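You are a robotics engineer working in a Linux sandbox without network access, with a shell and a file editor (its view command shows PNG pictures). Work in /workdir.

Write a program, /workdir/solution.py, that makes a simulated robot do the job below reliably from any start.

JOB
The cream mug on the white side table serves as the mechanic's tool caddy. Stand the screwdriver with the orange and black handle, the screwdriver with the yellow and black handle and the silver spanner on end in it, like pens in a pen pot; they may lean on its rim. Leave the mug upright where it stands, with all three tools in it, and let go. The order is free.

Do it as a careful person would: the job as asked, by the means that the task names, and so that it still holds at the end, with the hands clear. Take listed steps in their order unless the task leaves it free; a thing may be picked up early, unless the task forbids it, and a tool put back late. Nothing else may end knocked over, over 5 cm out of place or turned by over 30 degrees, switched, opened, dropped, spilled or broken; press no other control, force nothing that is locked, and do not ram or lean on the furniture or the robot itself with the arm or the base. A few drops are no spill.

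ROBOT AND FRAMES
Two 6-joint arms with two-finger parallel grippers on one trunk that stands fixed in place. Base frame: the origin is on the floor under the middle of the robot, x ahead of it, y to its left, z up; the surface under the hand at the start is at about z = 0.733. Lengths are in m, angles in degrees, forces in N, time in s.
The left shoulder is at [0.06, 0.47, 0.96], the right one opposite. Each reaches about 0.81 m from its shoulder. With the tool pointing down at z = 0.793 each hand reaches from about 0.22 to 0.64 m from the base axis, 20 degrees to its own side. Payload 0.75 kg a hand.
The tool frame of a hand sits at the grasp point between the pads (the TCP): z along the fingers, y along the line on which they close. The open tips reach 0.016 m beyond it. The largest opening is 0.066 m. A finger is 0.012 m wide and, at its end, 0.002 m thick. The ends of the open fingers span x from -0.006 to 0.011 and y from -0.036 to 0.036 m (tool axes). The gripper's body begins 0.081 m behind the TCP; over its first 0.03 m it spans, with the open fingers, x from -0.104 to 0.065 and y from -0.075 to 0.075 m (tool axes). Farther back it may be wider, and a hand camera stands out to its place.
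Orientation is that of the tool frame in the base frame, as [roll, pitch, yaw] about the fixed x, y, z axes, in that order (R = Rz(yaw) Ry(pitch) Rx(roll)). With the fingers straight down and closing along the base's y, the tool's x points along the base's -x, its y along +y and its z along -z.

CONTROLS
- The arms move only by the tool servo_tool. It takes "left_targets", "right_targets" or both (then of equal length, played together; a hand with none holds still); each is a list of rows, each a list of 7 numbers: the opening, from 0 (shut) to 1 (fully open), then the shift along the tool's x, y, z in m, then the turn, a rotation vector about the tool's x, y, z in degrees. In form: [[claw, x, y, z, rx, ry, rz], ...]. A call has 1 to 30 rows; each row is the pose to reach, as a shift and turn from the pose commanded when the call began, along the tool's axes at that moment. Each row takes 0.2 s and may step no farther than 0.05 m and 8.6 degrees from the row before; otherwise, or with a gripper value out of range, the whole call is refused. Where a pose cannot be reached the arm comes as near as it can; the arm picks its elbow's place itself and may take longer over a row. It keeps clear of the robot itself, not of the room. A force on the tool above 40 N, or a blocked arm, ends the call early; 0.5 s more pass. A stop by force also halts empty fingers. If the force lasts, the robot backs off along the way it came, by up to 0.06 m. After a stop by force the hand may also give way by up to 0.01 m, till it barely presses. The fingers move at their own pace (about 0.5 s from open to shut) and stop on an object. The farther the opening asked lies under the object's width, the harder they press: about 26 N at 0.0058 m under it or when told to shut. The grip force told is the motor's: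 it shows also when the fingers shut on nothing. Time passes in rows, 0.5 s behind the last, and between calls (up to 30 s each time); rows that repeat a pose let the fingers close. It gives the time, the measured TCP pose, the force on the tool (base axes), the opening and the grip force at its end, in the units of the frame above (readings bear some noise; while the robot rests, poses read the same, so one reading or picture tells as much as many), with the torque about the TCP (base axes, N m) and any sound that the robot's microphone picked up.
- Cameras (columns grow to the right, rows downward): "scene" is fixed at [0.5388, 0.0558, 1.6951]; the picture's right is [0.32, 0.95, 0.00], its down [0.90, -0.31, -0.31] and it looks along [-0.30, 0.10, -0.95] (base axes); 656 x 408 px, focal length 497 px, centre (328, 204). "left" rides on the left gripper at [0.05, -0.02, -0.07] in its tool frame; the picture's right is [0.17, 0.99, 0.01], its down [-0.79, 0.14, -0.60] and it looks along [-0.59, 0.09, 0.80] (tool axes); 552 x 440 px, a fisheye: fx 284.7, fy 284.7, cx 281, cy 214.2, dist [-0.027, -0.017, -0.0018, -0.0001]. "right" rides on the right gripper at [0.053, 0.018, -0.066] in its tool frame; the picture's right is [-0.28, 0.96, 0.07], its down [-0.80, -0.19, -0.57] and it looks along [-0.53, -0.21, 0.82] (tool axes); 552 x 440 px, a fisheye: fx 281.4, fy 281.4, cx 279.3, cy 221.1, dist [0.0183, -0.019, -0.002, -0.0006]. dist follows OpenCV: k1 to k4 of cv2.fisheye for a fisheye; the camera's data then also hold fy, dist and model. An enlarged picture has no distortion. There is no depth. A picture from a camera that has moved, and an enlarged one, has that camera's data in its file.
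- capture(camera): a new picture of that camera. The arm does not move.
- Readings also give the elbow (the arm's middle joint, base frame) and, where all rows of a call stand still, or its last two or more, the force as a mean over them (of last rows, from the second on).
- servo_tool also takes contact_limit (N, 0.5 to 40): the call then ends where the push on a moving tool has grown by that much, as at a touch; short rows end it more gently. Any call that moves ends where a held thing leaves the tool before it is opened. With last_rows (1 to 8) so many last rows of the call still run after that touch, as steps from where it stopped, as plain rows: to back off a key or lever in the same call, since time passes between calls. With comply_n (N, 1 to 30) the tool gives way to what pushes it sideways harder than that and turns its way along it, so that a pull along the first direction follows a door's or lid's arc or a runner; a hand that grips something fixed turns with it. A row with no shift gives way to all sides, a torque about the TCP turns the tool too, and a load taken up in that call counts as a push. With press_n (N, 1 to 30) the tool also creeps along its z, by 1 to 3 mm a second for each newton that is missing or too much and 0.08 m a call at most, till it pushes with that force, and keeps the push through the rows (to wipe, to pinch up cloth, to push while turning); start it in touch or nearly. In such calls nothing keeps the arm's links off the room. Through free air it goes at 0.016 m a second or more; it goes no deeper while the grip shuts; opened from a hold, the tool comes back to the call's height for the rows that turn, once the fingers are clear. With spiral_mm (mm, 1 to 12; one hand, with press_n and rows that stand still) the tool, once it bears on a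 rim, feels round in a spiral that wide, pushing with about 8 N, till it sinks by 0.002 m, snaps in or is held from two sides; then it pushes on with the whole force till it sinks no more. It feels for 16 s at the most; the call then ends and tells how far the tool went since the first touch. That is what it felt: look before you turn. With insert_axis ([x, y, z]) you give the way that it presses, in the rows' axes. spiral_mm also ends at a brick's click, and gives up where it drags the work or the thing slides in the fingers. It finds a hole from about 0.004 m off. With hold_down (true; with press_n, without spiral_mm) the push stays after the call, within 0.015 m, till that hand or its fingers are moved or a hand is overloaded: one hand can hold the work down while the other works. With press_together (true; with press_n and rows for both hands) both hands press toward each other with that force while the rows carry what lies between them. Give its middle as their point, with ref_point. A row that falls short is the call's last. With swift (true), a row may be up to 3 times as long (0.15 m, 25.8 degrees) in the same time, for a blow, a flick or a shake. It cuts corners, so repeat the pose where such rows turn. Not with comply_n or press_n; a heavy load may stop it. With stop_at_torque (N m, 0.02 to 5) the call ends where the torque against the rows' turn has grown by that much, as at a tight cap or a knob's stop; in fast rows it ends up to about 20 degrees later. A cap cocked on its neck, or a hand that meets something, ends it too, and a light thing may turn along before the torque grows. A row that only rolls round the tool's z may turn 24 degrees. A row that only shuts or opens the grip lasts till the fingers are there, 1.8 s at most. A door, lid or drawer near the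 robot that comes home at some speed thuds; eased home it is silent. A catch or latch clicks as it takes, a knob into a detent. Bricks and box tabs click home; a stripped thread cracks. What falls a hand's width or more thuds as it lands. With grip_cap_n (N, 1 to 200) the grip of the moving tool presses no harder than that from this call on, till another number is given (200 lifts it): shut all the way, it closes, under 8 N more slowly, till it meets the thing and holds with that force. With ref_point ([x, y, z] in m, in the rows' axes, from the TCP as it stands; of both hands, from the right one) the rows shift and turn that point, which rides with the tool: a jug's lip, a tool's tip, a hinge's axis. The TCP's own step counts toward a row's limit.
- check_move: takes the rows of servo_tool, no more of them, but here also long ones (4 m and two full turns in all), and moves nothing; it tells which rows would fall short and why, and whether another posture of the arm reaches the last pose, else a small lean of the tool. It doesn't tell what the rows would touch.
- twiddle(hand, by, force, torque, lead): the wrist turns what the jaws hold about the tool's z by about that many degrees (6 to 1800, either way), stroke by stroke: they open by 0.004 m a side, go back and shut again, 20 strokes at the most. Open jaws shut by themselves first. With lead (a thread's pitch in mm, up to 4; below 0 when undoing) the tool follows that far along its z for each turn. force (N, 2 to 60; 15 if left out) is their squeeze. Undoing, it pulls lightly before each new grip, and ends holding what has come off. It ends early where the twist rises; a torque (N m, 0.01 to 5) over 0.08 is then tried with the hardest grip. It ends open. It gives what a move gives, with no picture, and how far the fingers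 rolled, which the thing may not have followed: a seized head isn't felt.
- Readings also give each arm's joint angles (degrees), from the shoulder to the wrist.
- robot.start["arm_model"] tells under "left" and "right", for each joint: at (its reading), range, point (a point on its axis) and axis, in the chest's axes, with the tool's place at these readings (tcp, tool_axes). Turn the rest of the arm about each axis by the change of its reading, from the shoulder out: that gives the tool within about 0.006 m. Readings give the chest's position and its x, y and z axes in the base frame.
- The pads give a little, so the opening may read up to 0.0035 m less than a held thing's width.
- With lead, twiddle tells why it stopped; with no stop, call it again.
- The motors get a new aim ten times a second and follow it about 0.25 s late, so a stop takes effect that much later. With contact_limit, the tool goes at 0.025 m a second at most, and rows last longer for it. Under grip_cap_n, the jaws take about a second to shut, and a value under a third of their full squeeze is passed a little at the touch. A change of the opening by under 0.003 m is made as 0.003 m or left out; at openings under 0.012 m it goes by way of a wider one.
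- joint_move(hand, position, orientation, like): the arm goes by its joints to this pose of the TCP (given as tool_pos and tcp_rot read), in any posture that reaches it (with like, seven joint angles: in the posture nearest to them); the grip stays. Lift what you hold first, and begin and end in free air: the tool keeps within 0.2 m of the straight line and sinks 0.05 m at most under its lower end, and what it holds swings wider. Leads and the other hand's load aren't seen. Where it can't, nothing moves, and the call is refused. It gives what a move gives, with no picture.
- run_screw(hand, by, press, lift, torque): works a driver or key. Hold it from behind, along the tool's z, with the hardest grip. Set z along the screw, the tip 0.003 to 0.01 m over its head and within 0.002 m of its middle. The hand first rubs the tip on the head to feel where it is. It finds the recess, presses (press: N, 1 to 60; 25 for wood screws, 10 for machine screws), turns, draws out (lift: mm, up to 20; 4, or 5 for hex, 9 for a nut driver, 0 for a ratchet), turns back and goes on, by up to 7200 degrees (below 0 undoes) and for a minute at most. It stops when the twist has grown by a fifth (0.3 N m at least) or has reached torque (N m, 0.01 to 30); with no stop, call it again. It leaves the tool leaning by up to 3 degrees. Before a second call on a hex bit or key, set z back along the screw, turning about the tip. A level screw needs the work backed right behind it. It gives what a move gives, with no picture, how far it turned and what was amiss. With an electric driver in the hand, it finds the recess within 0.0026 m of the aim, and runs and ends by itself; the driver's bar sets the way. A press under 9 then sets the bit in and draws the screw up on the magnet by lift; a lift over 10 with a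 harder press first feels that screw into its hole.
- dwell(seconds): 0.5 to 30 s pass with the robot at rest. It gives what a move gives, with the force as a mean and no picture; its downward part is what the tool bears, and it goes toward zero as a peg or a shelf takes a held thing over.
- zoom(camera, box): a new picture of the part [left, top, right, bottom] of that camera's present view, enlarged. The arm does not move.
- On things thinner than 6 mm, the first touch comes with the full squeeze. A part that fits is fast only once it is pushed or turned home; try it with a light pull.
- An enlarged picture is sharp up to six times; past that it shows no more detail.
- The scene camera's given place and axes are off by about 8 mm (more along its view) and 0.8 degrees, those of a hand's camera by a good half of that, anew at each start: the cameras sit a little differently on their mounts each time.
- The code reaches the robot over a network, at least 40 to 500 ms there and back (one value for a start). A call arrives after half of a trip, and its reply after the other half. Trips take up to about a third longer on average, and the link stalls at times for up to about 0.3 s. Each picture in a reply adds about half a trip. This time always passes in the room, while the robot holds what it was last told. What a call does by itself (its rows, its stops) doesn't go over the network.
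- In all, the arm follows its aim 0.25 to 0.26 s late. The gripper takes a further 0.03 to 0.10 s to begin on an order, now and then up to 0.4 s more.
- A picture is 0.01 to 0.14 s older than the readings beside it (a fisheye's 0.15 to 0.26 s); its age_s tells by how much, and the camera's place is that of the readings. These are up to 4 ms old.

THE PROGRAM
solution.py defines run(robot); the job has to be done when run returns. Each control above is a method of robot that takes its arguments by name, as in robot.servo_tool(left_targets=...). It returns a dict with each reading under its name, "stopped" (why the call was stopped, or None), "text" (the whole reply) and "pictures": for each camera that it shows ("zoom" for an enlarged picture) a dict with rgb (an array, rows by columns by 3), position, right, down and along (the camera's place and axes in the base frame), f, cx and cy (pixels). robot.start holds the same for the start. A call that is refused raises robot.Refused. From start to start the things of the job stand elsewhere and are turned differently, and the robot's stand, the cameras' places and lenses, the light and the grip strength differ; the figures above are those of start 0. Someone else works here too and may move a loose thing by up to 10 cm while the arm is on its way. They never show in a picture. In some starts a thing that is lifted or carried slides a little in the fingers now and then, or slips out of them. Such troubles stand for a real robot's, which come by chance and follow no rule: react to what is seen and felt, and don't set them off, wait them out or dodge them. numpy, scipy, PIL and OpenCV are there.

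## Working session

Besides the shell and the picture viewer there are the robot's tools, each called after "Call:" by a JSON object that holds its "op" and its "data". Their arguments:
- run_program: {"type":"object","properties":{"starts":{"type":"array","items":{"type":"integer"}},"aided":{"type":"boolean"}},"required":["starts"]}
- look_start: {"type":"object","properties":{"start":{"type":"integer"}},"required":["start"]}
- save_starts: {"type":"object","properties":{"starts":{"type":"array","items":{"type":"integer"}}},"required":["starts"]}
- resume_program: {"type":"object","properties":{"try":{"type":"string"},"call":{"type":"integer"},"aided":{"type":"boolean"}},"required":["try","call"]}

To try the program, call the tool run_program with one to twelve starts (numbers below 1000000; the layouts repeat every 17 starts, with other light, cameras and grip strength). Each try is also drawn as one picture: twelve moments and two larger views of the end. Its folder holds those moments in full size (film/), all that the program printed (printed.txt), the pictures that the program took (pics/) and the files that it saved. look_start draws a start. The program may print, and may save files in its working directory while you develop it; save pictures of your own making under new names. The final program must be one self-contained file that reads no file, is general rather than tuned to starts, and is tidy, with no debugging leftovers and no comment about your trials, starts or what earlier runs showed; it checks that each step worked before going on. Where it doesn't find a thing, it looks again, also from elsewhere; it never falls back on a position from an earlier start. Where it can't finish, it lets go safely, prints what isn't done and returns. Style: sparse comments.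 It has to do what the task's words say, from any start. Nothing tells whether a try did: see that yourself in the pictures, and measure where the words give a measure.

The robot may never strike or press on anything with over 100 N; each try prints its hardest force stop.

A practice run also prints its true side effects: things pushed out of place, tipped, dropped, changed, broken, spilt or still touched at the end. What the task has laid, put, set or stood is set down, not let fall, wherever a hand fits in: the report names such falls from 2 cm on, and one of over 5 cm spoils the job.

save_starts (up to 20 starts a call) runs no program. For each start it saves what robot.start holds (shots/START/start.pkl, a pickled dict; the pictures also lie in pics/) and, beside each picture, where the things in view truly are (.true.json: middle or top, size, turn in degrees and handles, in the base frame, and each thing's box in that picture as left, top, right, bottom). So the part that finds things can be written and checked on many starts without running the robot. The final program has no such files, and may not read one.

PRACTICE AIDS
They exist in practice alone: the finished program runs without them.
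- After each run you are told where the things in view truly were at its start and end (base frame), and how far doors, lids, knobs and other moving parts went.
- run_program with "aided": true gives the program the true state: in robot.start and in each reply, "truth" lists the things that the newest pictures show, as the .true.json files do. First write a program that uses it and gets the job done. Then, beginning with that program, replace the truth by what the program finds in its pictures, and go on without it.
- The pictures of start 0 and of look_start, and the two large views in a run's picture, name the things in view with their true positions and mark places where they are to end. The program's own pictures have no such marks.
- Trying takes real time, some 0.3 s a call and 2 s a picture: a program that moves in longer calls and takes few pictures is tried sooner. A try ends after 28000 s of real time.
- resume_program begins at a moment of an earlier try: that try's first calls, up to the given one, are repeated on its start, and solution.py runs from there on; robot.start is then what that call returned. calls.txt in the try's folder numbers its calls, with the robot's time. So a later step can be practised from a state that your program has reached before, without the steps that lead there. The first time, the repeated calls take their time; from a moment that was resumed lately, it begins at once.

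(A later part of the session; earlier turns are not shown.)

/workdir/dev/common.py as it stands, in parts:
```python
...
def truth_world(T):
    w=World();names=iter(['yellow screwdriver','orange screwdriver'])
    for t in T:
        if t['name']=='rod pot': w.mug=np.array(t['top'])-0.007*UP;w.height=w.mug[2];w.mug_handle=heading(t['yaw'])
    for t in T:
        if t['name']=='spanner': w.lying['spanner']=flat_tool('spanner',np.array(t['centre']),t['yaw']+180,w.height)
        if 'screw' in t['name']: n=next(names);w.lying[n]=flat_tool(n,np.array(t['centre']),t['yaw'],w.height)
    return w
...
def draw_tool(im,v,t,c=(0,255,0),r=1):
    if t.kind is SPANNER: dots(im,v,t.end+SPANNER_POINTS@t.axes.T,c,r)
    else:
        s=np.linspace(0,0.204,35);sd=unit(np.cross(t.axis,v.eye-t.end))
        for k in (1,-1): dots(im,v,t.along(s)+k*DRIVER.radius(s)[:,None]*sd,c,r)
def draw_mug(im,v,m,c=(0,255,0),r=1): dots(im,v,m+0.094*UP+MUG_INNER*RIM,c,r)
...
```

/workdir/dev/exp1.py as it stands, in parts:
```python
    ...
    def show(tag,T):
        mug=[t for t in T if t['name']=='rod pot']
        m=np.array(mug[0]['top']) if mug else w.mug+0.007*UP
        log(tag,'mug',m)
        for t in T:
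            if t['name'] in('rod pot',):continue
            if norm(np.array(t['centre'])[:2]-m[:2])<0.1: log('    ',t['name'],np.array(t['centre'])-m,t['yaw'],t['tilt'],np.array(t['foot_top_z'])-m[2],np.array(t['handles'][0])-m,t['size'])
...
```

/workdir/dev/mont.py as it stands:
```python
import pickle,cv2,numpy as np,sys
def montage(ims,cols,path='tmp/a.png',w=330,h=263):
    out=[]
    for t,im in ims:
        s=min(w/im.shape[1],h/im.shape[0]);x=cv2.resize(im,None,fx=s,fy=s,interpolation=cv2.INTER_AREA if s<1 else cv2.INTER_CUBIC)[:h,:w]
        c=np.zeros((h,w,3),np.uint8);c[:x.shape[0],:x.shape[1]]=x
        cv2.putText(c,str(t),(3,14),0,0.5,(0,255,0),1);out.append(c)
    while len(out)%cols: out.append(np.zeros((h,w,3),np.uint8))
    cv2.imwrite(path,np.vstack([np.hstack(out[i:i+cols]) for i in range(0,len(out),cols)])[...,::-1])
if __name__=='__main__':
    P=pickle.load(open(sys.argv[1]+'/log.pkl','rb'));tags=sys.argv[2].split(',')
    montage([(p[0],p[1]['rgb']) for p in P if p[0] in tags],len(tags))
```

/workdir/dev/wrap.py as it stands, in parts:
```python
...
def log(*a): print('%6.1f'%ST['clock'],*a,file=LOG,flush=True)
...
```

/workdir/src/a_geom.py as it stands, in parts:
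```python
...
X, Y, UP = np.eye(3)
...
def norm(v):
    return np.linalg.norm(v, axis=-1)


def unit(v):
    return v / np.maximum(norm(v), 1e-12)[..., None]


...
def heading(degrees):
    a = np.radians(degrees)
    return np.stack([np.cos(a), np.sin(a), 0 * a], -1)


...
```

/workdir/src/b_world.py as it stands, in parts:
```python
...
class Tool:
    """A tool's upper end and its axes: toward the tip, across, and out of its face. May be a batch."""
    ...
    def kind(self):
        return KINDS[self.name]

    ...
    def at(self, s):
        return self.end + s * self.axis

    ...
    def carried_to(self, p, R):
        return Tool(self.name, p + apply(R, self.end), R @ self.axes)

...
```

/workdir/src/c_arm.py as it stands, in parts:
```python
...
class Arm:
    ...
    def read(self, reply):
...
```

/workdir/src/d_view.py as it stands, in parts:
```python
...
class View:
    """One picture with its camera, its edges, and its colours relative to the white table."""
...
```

```bash
cd /workdir && cat > dev/show.py <<'E'
exec(open('/workdir/dev/common.py').read())
def load(run):
    R=pickle.load(open(f'/workdir/runs/{run}/log.pkl','rb'))
    return R
def pic_of(r):
    p=dict(r['pic']);p['rgb']=cv2.imdecode(p['rgb'],1);return p
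def render(r,plain=False):
    p=pic_of(r);v=View(p,r['white']);im=p['rgb'].copy()
    for f in ([] if plain else r['fits']):
        if f[0]=='tool': draw_tool(im,v,Tool(f[1],f[2],f[3]),(0,255,0),2)
        else: draw_mug(im,v,f[1],(255,0,255),2)
    return im
if __name__=='__main__':
    ims=[]
    for run in sys.argv[1].split(','):
        R=load(run);sel=sys.argv[2].split(',')
        for r in R:
            if str(r['i']) in sel or r['tag'] in sel or any('-' in s and s[0].isdigit() and int(s.split('-')[0])<=r['i']<=int(s.split('-')[1]) for s in sel):
                if r['fits'] or len(sys.argv)>4: ims.append((f"{run[9:]}:{r['i']} "+' '.join('%.2f'%(f[4] if f[0]=='tool' else f[2]) for f in r['fits']),render(r)))
    cols=int(sys.argv[3]);w=min(1800//cols,660);montage(ims,cols,'/workdir/tmp/a.png',w=w,h=int(w*0.8))
E
grep -n "PICK" runs/006_start14/log.txt | head; awk '$1>95 && $1<215' runs/006_start14/log.txt | grep -v "lying\|TRUE\|handle\| mug " | cut -c1-190; python - <<'E'
import pickle
R=pickle.load(open('/workdir/runs/006_start4/log.pkl','rb'))
print(R[0]['truth']);print(R[-2]['truth'])
E
```

```text
10:   5.3 PICK left spanner s0.055 A pitch 6 roll 0 sw 0
70:  58.8 PICK left yellow screwdriver s0.047 A pitch 13 roll 0 sw 0
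128: 115.3 PICK right orange screwdriver s0.047 A pitch 28 roll 0 sw 0
154: 142.7 PICK right orange screwdriver s0.047 A pitch 28 roll 0 sw 0
180: 169.7 PICK right orange screwdriver s0.047 A pitch 28 roll 0 sw 0
206: 196.9 PICK right orange screwdriver s0.047 A pitch 28 roll 0 sw 0
232: 225.2 PICK right orange screwdriver s0.047 A pitch 28 roll 0 sw 0
257: 251.4 PICK right orange screwdriver s0.047 A pitch 28 roll 0 sw 0
283: 280.4 PICK right orange screwdriver s0.047 A pitch 28 roll 0 sw 0
  95.7   line left [ 373.9  245.5 1014.9] err [-1.7 -0.1 -3. ] q [-12  -7 127 -69  56 -86] F [15.4, -5.0, -2.3] w 0.0309
  98.0   line left [366.6 251.6 960.9] err [1.2 0.8 1.8] q [-11  -3 133 -78  53 -72] F [3.2, 0.0, 6.0] w 0.0309
  98.0   pic 23 insert capture left
  98.0   pic 24 insert/close_up zoom left
  98.0     fit yellow 0.75 moved [-0.4 -0.6  0.1] hand [-5.8 -1.2 13.1] tip [-150.8   -0.8   73.5]
 100.5   line left [368.1 253.1 955.6] err [0.4 0.  0.2] q [-11  -2 134 -79  52 -70] F [2.7, -0.2, 5.4] w 0.0309
 103.2   line left [362.4 257.8 911.6] err [0.3 0.8 0.4] q [-10   4 138 -86  51 -58] F [3.7, -0.6, 5.9] w 0.0309
 103.2   pic 25 insert capture left
 107.3   grip (0.060899999999999996,) 0.0609 z 911.8
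 107.3   pic 26 insert capture left
 110.2   line left [351.  308.1 943.8] err [-1.4 -1.1 -1.7] q [  1  -3 139 -74  60 -65] F [14.1, -1.2, -5.1] w 0.0609
 110.2   pic 27 insert capture left
 110.2 SURVEY
 115.3   travel left [ 40 -30 100   0 100   0] err [-0.9 -1.   3.1] w 0.0609
 115.3   pic 28 survey capture scene
 115.3   pic 29 survey/close_up zoom scene
 115.3 PICK right orange screwdriver s0.047 A pitch 28 roll 0 sw 0
 124.5   travel right [45 45 70 -2 36  4] err [ 2.5 -2.4 -1.3] w 0.066
 124.5   pic 30 pick capture right
 124.5     fit orange 0.77 moved [-1.   1.9 -8. ] hand [37.3  5.2 69.8] tip [-99.2   0.4 147.2]
 126.5   line right [497.5 -32.8 804.6] err [-1.6 -1.6 -3.8] q [46 47 71 -4 34  7] F [2.8, 1.7, 4.8] w 0.066
 127.8   line right [497.5 -32.8 784.6] err [-1.2  0.1 -0.8] q [46 49 71 -5 32  8] F [3.4, 2.1, 5.1] w 0.066
 127.8   pic 31 pick capture right
 127.8     fit orange 0.82 moved [-7.5  1.5  7. ] hand [21.7  0.7 29.6] tip [-113.5    0.3  109.3]
 129.9   line right [490.9 -36.6 780.5] err [ 0.8 -0.1  0.6] q [46 48 74 -5 30  9] F [15.6, 14.9, -6.8] w 0.0551
 131.8   STOP servo_tool stopped in row 5 (right hand): the force on the tool changed by as much as was asked; the commanded pose now lies on the row's line, as far along as t
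 131.8   line right [490.9 -36.6 733.9] err [ 0.6 -0.1 47.4] q [46 48 74 -5 30  9] F [1.4, 2.2, 1.0] w 0.0551
 133.5   STOP servo_tool stopped in row 4 (right hand): the force on the tool changed by as much as was asked; the commanded pose now lies on the row's line, as far along as t
 133.5   line right [490.9 -36.6 733.9] err [ 0.2  0.2 44.4] q [46 48 74 -5 30  9] F [-8.5, -7.5, -0.5] w 0.0551
 133.5 SETBACK the fingers did not get round the orange screwdriver pick
 135.4   grip (0.055,) 0.0551 z 778.3
 137.3   line right [490.9 -36.7 838.3] err [1.5 3.9 1.2] q [46 43 71 -3 39  7] F [-1.4, -0.7, -8.4] w 0.0551
 137.3 SURVEY
 142.7   travel right [-40 -30 100   0 100   0] err [-3.7  2.9 -4.7] w 0.0551
 142.7   pic 32 survey capture scene
 142.7   pic 33 survey/close_up zoom scene
 142.7 PICK right orange screwdriver s0.047 A pitch 28 roll 0 sw 0
 151.9   travel right [45 46 70 -2 36  4] err [ 8.9 -5.6  1.7] w 0.066
 151.9   pic 34 pick capture right
 151.9     fit orange 0.69 moved [-6.6  3.3 -3.8] hand [44.1 14.3 64.6] tip [-91.4   9.8 143.8]
 154.0   line right [492.8 -35.8 807.6] err [-0.4 -4.1 -5.8] q [46 46 73 -4 34  8] F [4.5, 3.5, 3.5] w 0.066
 155.3   line right [492.8 -35.8 788.8] err [0.7 0.6 4. ] q [46 47 74 -5 31  9] F [-7.7, -8.5, 3.5] w 0.066
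 155.3   pic 35 pick capture right
 155.3     fit orange 0.83 moved [-1.8  0.6  2.3] hand [23.3  0.7 39.5] tip [-110.9    0.9  121. ]
 157.4   line right [491.  -36.5 780. ] err [-1.6 -0.2 -4. ] q [46 48 74 -4 30  9] F [-1.2, -1.3, 3.7] w 0.0551
 158.8   STOP servo_tool stopped in row 2 (right hand): the force on the tool changed by as much as was asked; the commanded pose now lies on the row's line, as far along as t
 158.8   line right [491.  -36.5 733.4] err [-2.7 -0.6 39.4] q [46 49 74 -4 30  9] F [5.2, 5.7, -1.8] w 0.0551
 160.4   STOP servo_tool stopped in row 4 (right hand): the force on the tool changed by as much as was asked; the commanded pose now lies on the row's line, as far along as t
 160.4   line right [491.  -36.5 733.4] err [-2.3  0.1 38.1] q [46 49 74 -4 29  9] F [1.4, 2.0, -1.2] w 0.0551
 160.4 SETBACK the fingers did not get round the orange screwdriver pick
 162.3   grip (0.055,) 0.0551 z 771.5
 164.4   line right [488.7 -36.4 831.5] err [-0.2 -0.2 -1. ] q [46 43 73 -4 37  8] F [1.5, 3.0, -7.8] w 0.0551
 164.4 SURVEY
 169.7   travel right [-40 -30 100   0 100   0] err [-1.2  0.6 -3. ] w 0.0551
 169.7   pic 36 survey capture scene
 169.7   pic 37 survey/close_up zoom scene
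 169.7 PICK right orange screwdriver s0.047 A pitch 28 roll 0 sw 0
 179.2   travel right [45 45 70 -2 36  4] err [ 3.  -2.8 -2.5] w 0.066
 179.2   pic 38 pick capture right
 179.2     fit orange 0.76 moved [-1.   1.8 -7.7] hand [36.9  7.  68.1] tip [-99.6   2.9 145.7]
 181.2   line right [497.1 -32.9 803.4] err [-0.6 -3.  -6.1] q [46 47 72 -4 34  7] F [3.3, 2.6, 4.7] w 0.066
 182.5   line right [497.1 -32.9 784.9] err [3.3 0.7 2.6] q [46 49 70 -5 33  8] F [-11.7, -13.5, 4.1] w 0.066
 182.5   pic 39 pick capture right
 182.5     fit orange 0.77 moved [-0.9 -0.2  2.3] hand [23.2  1.5 37.9] tip [-112.8    3.6  116.3]
 184.6   line right [496.5 -33.6 776.1] err [-3.1 -0.9 -0.3] q [46 49 73 -3 30  7] F [1.4, 2.2, 4.9] w 0.0551
 186.0   STOP servo_tool stopped in row 2 (right hand): the force on the tool changed by as much as was asked; the commanded pose now lies on the row's line, as far along as t
 186.0   line right [496.5 -33.6 729.5] err [-3.1 -1.  41.9] q [46 50 72 -3 30  7] F [8.5, 8.4, -2.2] w 0.0551
 187.8   STOP servo_tool stopped in row 5 (right hand): the force on the tool changed by as much as was asked; the commanded pose now lies on the row's line, as far along as t
 187.8   line right [496.5 -33.6 729.5] err [-3.9 -1.5 36.7] q [46 50 72 -3 30  7] F [-4.9, -4.9, -2.1] w 0.0551
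 187.8 SETBACK the fingers did not get round the orange screwdriver pick
 189.8   grip (0.055,) 0.0551 z 766.2
 191.6   line right [492.6 -35.1 826.2] err [0.9 0.9 2.3] q [46 44 71 -3 38  7] F [-1.0, -1.0, -8.4] w 0.0551
 191.6 SURVEY
 196.9   travel right [-40 -30 100   0 100   0] err [ 1.1  2.5 -2.2] w 0.0551
 196.9   pic 40 survey capture scene
 196.9   pic 41 survey/close_up zoom scene
 196.9 PICK right orange screwdriver s0.047 A pitch 28 roll 0 sw 0
 206.2   travel right [45 45 70 -2 36  4] err [ 5.7 -6.5 -0.3] w 0.066
 206.2   pic 42 pick capture right
 206.2     fit orange 0.71 moved [-4.6  2.6 -4.2] hand [39.  12.1 65.5] tip [-96.2   7.4 145.1]
 208.4   line right [494.1 -34.7 788.4] err [-1.1 -3.6 -4.1] q [46 48 73 -5 31  9] F [1.7, 1.2, 5.3] w 0.066
 208.4   pic 43 pick capture right
 208.4     fit orange 0.82 moved [-3.6  0.7  3.1] hand [16.4  2.9 33. ] tip [-119.2    3.6  112.1]
 210.7   line right [490.9 -36.5 780.4] err [-1.7 -0.4 -2. ] q [46 48 74 -4 30  9] F [-0.7, 0.4, 4.5] w 0.0551
 212.4   STOP servo_tool stopped in row 4 (right hand): the force on the tool changed by as much as was asked; the commanded pose now lies on the row's line, as far along as t
 212.4   line right [490.9 -36.5 733.8] err [-2.4 -1.6 34.7] q [46 49 74 -5 30  9] F [8.2, 9.6, -1.8] w 0.0551
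 214.8   STOP servo_tool stopped in row 7 (right hand): the force on the tool changed by as much as was asked; the commanded pose now lies on the row's line, as far along as t
 214.8   line right [490.9 -36.5 733.8] err [-0.4 -0.7 23.8] q [46 51 74 -5 28  9] F [11.6, 12.5, -1.6] w 0.0551
[{'name': 'cross screwdriver', 'centre': [0.226, 0.106, 0.752], 'size': [0.204, 0.034, 0.031], 'yaw': 178.0, 'tilt': 0, 'foot_top_z': [0.737, 0.768], 'handles': [[0.282, 0.104, 0.752]]}, {'name': 'rod pot', 'top': [0.273, 0.28, 0.744], 'size': [0.051, 0.051], 'yaw': -95.0}, {'name': 'cross screwdriver', 'centre': [0.379, 0.027, 0.752], 'size': [0.204, 0.034, 0.031], 'yaw': -80.0, 'tilt': 0, 'foot_top_z': [0.737, 0.768], 'handles': [[0.37, 0.083, 0.752]]}, {'name': 'spanner', 'centre': [0.455, 0.448, 0.741], 'size': [0.174, 0.03, 0.009], 'yaw': -165.0, 'tilt': 1, 'foot_top_z': [0.735, 0.746], 'handles': [[0.454, 0.449, 0.741]]}]
[{'name': 'cross screwdriver', 'centre': [0.292, 0.273, 0.835], 'size': [0.204, 0.034, 0.031], 'yaw': 135.0, 'tilt': 57, 'foot_top_z': [0.74, 0.929], 'handles': [[0.315, 0.251, 0.881]]}, {'name': 'rod pot', 'top': [0.273, 0.279, 0.744], 'size': [0.051, 0.051], 'yaw': -91.0}, {'name': 'cross screwdriver', 'centre': [0.265, 0.297, 0.833], 'size': [0.204, 0.034, 0.031], 'yaw': -43.0, 'tilt': 107, 'foot_top_z': [0.731, 0.935], 'handles': [[0.247, 0.313, 0.884]]}, {'name': 'spanner', 'centre': [0.257, 0.265, 0.817], 'size': [0.174, 0.03, 0.009], 'yaw': -138.0, 'tilt': 54, 'foot_top_z': [0.744, 0.889], 'handles': [[0.257, 0.265, 0.817]]}]
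```

```bash
cd /workdir && python dev/show.py 006_start4,006_start9,006_start8,006_start14 insert 6
```

```text
Traceback (most recent call last):
  File "/workdir/dev/show.py", line 20, in <module>
    cols=int(sys.argv[3]);w=min(1800//cols,660);montage(ims,cols,'/workdir/tmp/a.png',w=w,h=int(w*0.8))
                                                ~~~~~~~^^^^^^^^^^^^^^^^^^^^^^^^^^^^^^^^^^^^^^^^^^^^^^^^
  File "/workdir/dev/mont.py", line 9, in montage
    cv2.imwrite(path,np.vstack([np.hstack(out[i:i+cols]) for i in range(0,len(out),cols)])[...,::-1])
                     ~~~~~~~~~^^^^^^^^^^^^^^^^^^^^^^^^^^^^^^^^^^^^^^^^^^^^^^^^^^^^^^^^^^^^
ValueError: need at least one array to concatenate
```

View /workdir/tmp/a.png

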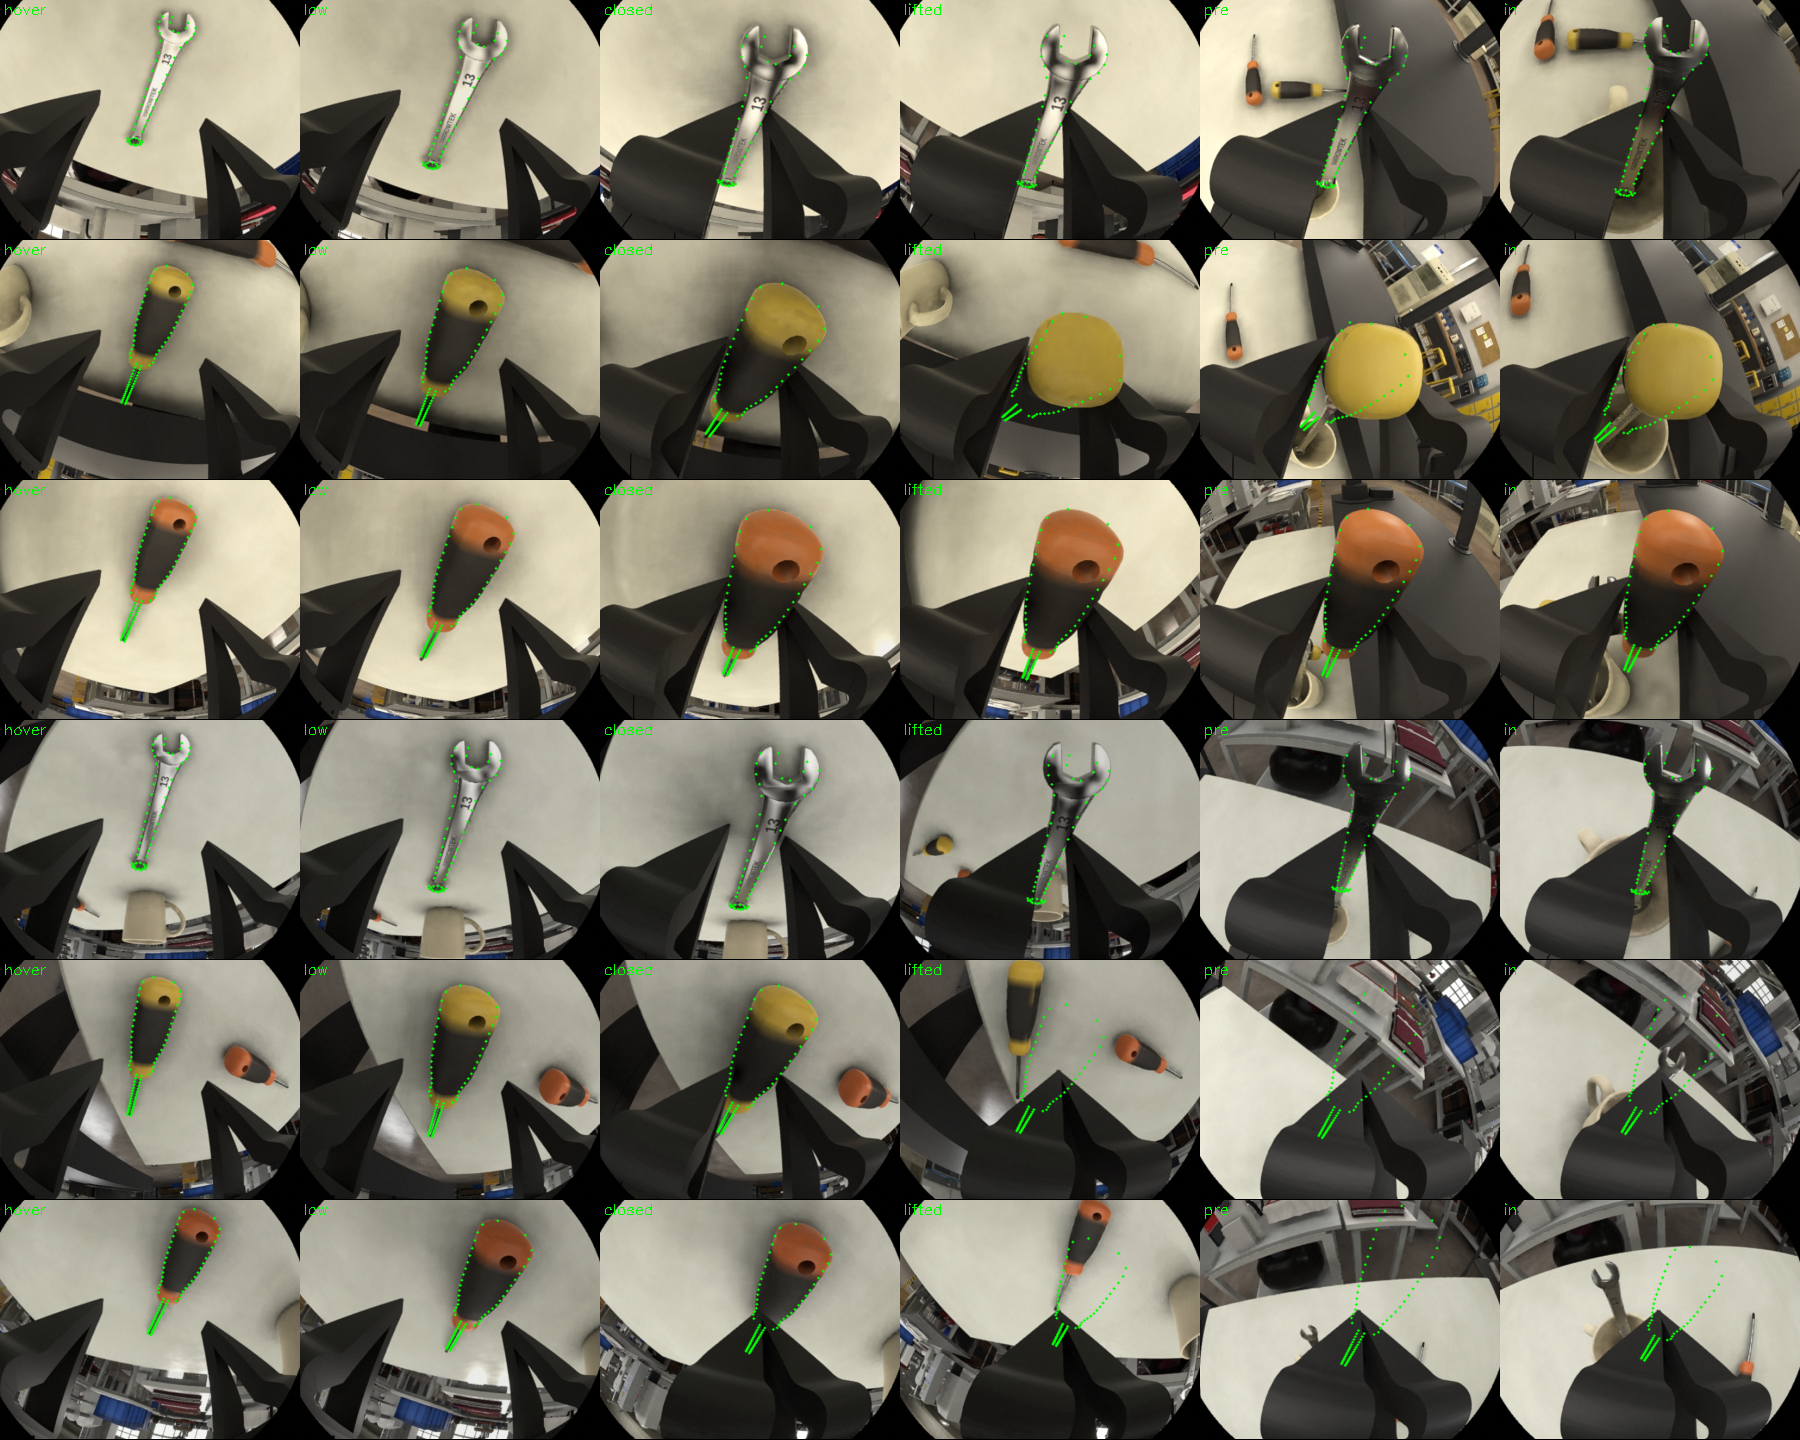

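```bash
cd /workdir && cat > dev/ana.py <<'E'
exec(open('/workdir/dev/show.py').read().split("if __name__")[0])
def true_axis(t):
    c=np.array(t['centre'])
    if 'screw' in t['name']: d=unit(c-np.array(t['handles'][0]));return c-0.102*d,d
    d=-(heading(t['yaw'])*np.cos(np.radians(t['tilt']))+UP*np.sin(np.radians(t['tilt'])));return c-0.087*d,d
def true_held(r):
    A=r['arm'];h=Tool(*A['held']).carried_to(A['p'],A['R'])
    c=[t for t in r['truth'] if t['name'][-5:]==h.name[-5:]]
    if not c: return None
    return true_axis(min(c,key=lambda t:norm(t['centre']-h.at(h.kind.length/2))))
E
cat > dev/t_lean.py <<'E'
exec(open('/workdir/dev/ana.py').read())
for run in sys.argv[1:]:
    R=load(run);w=truth_world(R[0]['truth'])
    for r in R:
        A=r['arm']
        if r['kind']=='capture' and A and A['held'] and true_held(r):
            h=Tool(*A['held']).carried_to(A['p'],A['R']);e,d=true_held(r)
            rot=np.degrees(np.cross(h.axis,d))
            print(run[9:],r['i'],r['tag'][:6].ljust(6),h.name[:4],np.degrees(A['q']).round().astype(int),'rot(hand)',(rot@A['R']).round(1),'grip err',((e+0.05*d-h.at(0.05))*1000).round(),'true tip',((e+h.kind.length*d-w.mug-0.007*UP)*1000).round())
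E
python dev/t_lean.py 006_start4 006_start9 006_start8 006_start14; python dev/show.py 006_start4,006_start9,006_start8,006_start14 insert/close_up 9
```

```text
4 4 pick   span [ -5  18 121   4  36 -23] rot(hand) [-0.2 -0.  -1.9] grip err [ 3. -4.  3.] true tip [265. 195.  44.]
4 5 insert span [-18   1 111 -55  94 -53] rot(hand) [-0.7 -3.3 -5.4] grip err [ -7.   1. -13.] true tip [ 35. -24. 180.]
4 7 insert span [-17   7 125 -57  84 -35] rot(hand) [-0.7 -3.1 -4.8] grip err [-11.   2. -16.] true tip [  8. -18.  86.]
4 9 insert span [-12  20 128 -58  79 -18] rot(hand) [-0.6 -1.9 -4.6] grip err [-14.   3. -11.] true tip [11. -4. 13.]
4 11 insert span [-10  25 126 -58  81 -16] rot(hand) [-0.6 -3.5 -4.6] grip err [-15.   2. -10.] true tip [13.  1.  1.]
4 18 pick   yell [-48  39  80  -9  72 140] rot(hand) [-0.4  0.1 -1.8] grip err [ 2. -2. -2.] true tip [ -78. -168.   66.]
4 19 insert yell [ -8   0 104 -60  74 -97] rot(hand) [-0.7 -8.7 -3.1] grip err [ -9.  -3. -14.] true tip [ 90.  27. 188.]
4 21 insert yell [-14  -8 130 -68  60 -82] rot(hand) [-0.5 -8.6 -2.2] grip err [-12.  -2. -13.] true tip [  8.  14. 106.]
4 23 insert yell [-12  -4 138 -76  57 -67] rot(hand) [-0.6 -7.4 -2.5] grip err [-15.  -2. -11.] true tip [-6. 24. 53.]
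4 25 insert yell [ -8   6 141 -82  58 -50] rot(hand) [-0.6 -8.4 -2.5] grip err [-17.  -4.  -8.] true tip [-9. 33.  5.]
4 32 pick   oran [-44  43  73 -15  65  92] rot(hand) [-1.5  0.2 -6.7] grip err [-1. -2. -4.] true tip [  40. -335.   58.]
4 33 insert oran [  2 -17 135 -72  99 -32] rot(hand) [-1.4 -5.8 -4.1] grip err [-11.  -2. -16.] true tip [  7.   0. 176.]
4 35 insert oran [  2  -6 143 -69  93 -13] rot(hand) [-1.4 -5.5 -4.5] grip err [-16.  -1. -14.] true tip [  9.  -1. 105.]
4 37 insert oran [  5   8 144 -69  91   3] rot(hand) [-1.3 -4.  -4.7] grip err [-18.  -2. -11.] true tip [15. -3. 55.]
4 39 insert oran [  7  22 141 -68  89  14] rot(hand) [-1.2 -2.3 -4.7] grip err [-19.  -2.  -8.] true tip [27. -4.  9.]
9 8 pick   span [-18  24 111  -6  42  42] rot(hand) [-0.   0.3 -0.5] grip err [-1. -2. -4.] true tip [-47. 138.  45.]
9 9 insert span [-42  22  80  56  40 104] rot(hand) [ 0.3 -0.   2.6] grip err [-3. -4.  2.] true tip [-21.  42. 200.]
9 11 insert span [-46  34  77  68  39  90] rot(hand) [ 0.2 -1.8  2.4] grip err [-2. -4.  1.] true tip [-12.   1. 116.]
9 13 insert span [-46  38  83  80  36  73] rot(hand) [ 0.3 -1.6  2.7] grip err [-4. -6.  1.] true tip [-21.   1.  54.]
9 15 insert span [-46  43  85  88  35  62] rot(hand) [ 0.3 -0.5  3.5] grip err [-5. -7. -1.] true tip [-28.   2.   2.]
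9 22 pick   yell [-55  41  82 -14  53  68] rot(hand) [-0.2 -2.2 -0.9] grip err [-3. -7.  1.] true tip [-297. -217.   51.]
9 23 insert yell [ -31   39   43  -45   64 -106] rot(hand) [ 0.2 -5.1  1.5] grip err [-1. -5. -3.] true tip [ 17.  -5. 202.]
9 25 insert yell [-32  31  76 -56  48 -84] rot(hand) [-0.  -4.1  0.4] grip err [-2. -4. -3.] true tip [-21.  20. 102.]
9 27 insert yell [-29  38  78 -65  46 -72] rot(hand) [ 0.3 -1.9  1.5] grip err [-3. -3. -2.] true tip [-5. 30. 28.]
9 29 insert yell [-29  42  79 -71  44 -63] rot(hand) [ 0.1 -9.2  1.6] grip err [-3. -3. -1.] true tip [-0. 40.  5.]
9 36 pick   oran [-58  55  57  15  43 -32] rot(hand) [-0.1 -2.6 -0.1] grip err [-2. -5.  3.] true tip [  14. -238.   52.]
9 37 insert oran [-23  31  58 -61  77 -73] rot(hand) [0.1 4.4 0.1] grip err [-2.  3.  3.] true tip [  1. -23. 206.]
9 39 insert oran [-20  30  77 -64  71 -57] rot(hand) [ 0.6 -2.   1.1] grip err [-5.  1.  4.] true tip [ -2.  16. 122.]
9 41 insert oran [-19  36  78 -67  69 -50] rot(hand) [ 0.4 -2.2  0.7] grip err [-5.  2.  7.] true tip [ 9. 21. 65.]
9 43 insert oran [-18  44  75 -69  69 -46] rot(hand) [ 0.4 -2.8  0.9] grip err [-7.  1.  9.] true tip [22. 21. 14.]
8 8 pick   span [ -5  39  85 -16  57 101] rot(hand) [-0.6 -1.6 -2.3] grip err [ 2. -5.  4.] true tip [41. 41. 41.]
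8 9 insert span [-19  34  54 -48 100 -84] rot(hand) [0.3 7.3 1. ] grip err [2. 4. 9.] true tip [  2. -26. 206.]
8 11 insert span [-16  32  75 -46  88 -68] rot(hand) [0.3 5.  1. ] grip err [7. 1. 8.] true tip [ -1.   7. 114.]
8 13 insert span [-16  37  78 -45  83 -62] rot(hand) [0.  8.7 0.4] grip err [9. 1. 7.] true tip [ 3.  8. 48.]
8 15 insert span [-15  43  77 -46  80 -58] rot(hand) [-0.2  4.  -0.5] grip err [10.  2.  7.] true tip [10. 17.  1.]
8 22 pick   yell [-56  27 106 -11  42   2] rot(hand) [-0.3 -3.3 -1.8] grip err [ 4. -0.  2.] true tip [-106. -244.   56.]
8 23 insert yell [  -9   17   83  -66   55 -108] rot(hand) [-0.4  0.9 -2.5] grip err [7. 9. 8.] true tip [ 37.  47. 208.]
8 25 insert yell [-14  15 104 -81  45 -84] rot(hand) [-0.3 -1.  -1.9] grip err [10.  9.  4.] true tip [ -6.  29. 112.]
8 27 insert yell [-15  21 109 -90  43 -71] rot(hand) [-0.4 -0.8 -2.5] grip err [12. 10.  4.] true tip [-13.  27.  51.]
8 29 insert yell [-16  26 112 -98  42 -60] rot(hand) [-0.4 -1.4 -2.2] grip err [13. 11.  3.] true tip [-18.  31.   5.]
8 48 pick   oran [-48  51  63 -23  47  52] rot(hand) [ 0.1 -2.4  0.1] grip err [ 7. -3.  6.] true tip [ -49. -405.   40.]
8 49 insert oran [-43   1  92  39  82  80] rot(hand) [ 2.3 -3.5  3.6] grip err [ -4.   2. -15.] true tip [-84.  30. 185.]
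8 51 insert oran [-41  16  91  44  70  71] rot(hand) [ 2.7 -2.   4.1] grip err [ -4.   6. -14.] true tip [-13.  15.  91.]
8 53 insert oran [-45  20  94  48  67  60] rot(hand) [ 2.6 -2.3  3.9] grip err [ -3.   9. -14.] true tip [-18.  -2.  43.]
8 55 insert oran [-46  26  94  50  65  56] rot(hand) [ 1.8 -2.4  2.7] grip err [ -4.  11. -15.] true tip [-16.  -9.  -2.]
14 4 pick   span [-31  39  81   1  55  -3] rot(hand) [0.  2.7 0.5] grip err [-5. -2. 14.] true tip [ 257. -100.   41.]
14 5 insert span [-14  10 101 -59  94 -65] rot(hand) [0.  4.2 0.5] grip err [0. 6. 6.] true tip [ 21.  -6. 191.]
14 7 insert span [-14  12 115 -60  86 -50] rot(hand) [0.1 1.2 0.6] grip err [1. 6. 2.] true tip [ -3.   0. 111.]
14 9 insert span [-12  21 115 -59  82 -42] rot(hand) [ 0.1 -0.3  1.5] grip err [-1.  4.  1.] true tip [ 7. 10. 53.]
14 11 insert span [-11  29 115 -60  79 -36] rot(hand) [0.2 0.3 1.6] grip err [-1.  4.  0.] true tip [ 8. 16.  2.]
14 18 pick   yell [-56  42  76  -8  53  36] rot(hand) [-0.2 -3.3 -0.8] grip err [-3. -3.  9.] true tip [  18. -407.   56.]
14 19 insert yell [  -9   -4  107  -60   65 -102] rot(hand) [ 0.8 -1.7  3.1] grip err [-4.  4.  4.] true tip [ 44.  43. 190.]
14 21 insert yell [-15  -7 126 -71  53 -87] rot(hand) [0.8 0.8 2.6] grip err [-5.  3.  1.] true tip [  3.   5. 108.]
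14 23 insert yell [-11  -3 133 -78  53 -72] rot(hand) [ 0.9 -3.4  2.2] grip err [-3.  3.  2.] true tip [-3. 26. 54.]
14 25 insert yell [-10   4 138 -86  51 -58] rot(hand) [ 0.8 -4.7  2. ] grip err [-4.  2.  2.] true tip [-11.  34.   4.]
```

View /workdir/tmp/a.png

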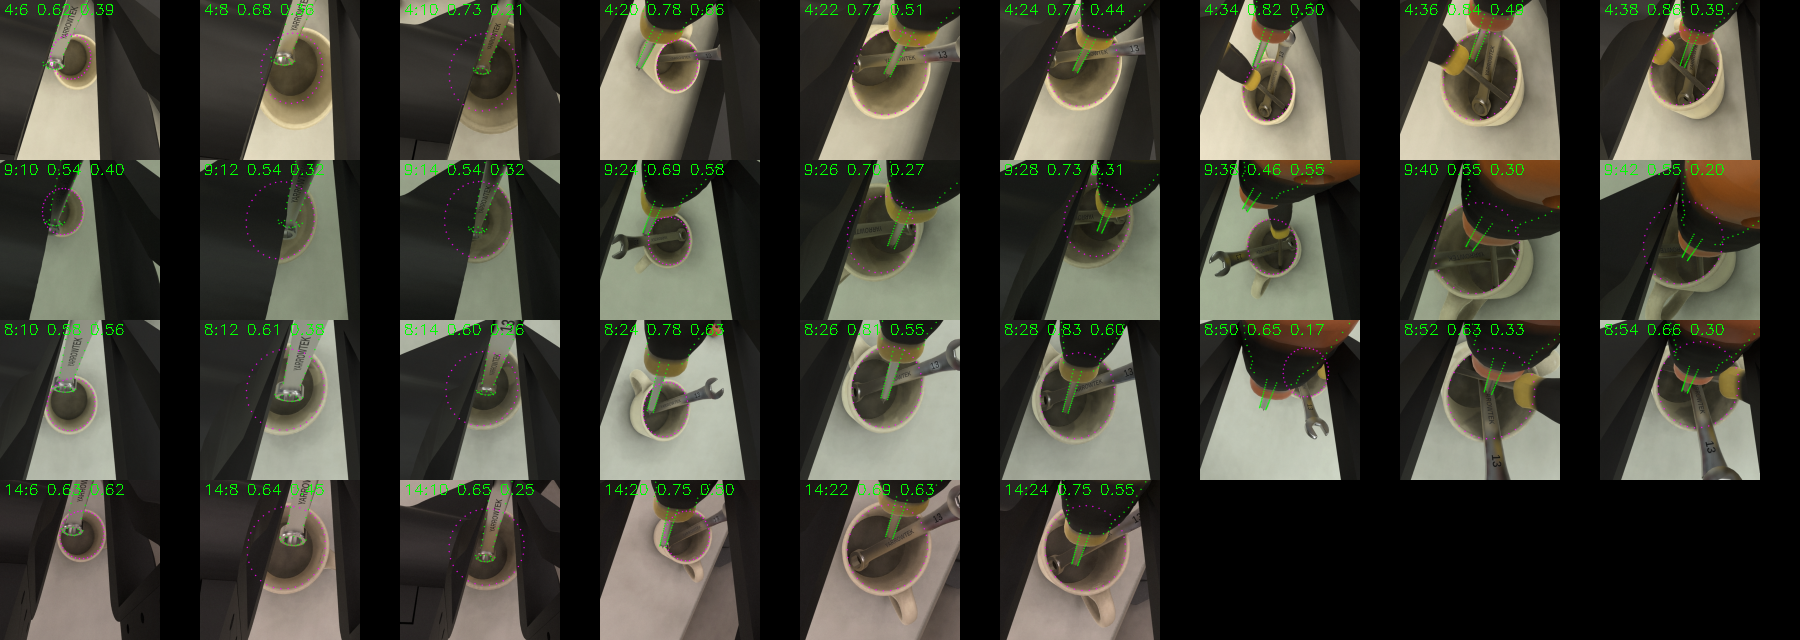

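```bash
cd /workdir && cat > tmp/v.py <<'E'
exec(open('/workdir/dev/ana.py').read())
ims=[]
for a in sys.argv[2:]:
    run,i=a.split(':');r=load(run)[int(i)];ims.append((a,render(r,plain=sys.argv[1]=='p')))
montage(ims,min(4,len(ims)),'/workdir/tmp/a.png',w=450,h=450 if ims[0][1].shape[0]==552 else 360)
E
python tmp/v.py p 006_start4:8 006_start4:22 006_start9:10 006_start9:12 006_start9:26 006_start8:26 006_start14:22 006_start14:10
```

```text
(no output)
```

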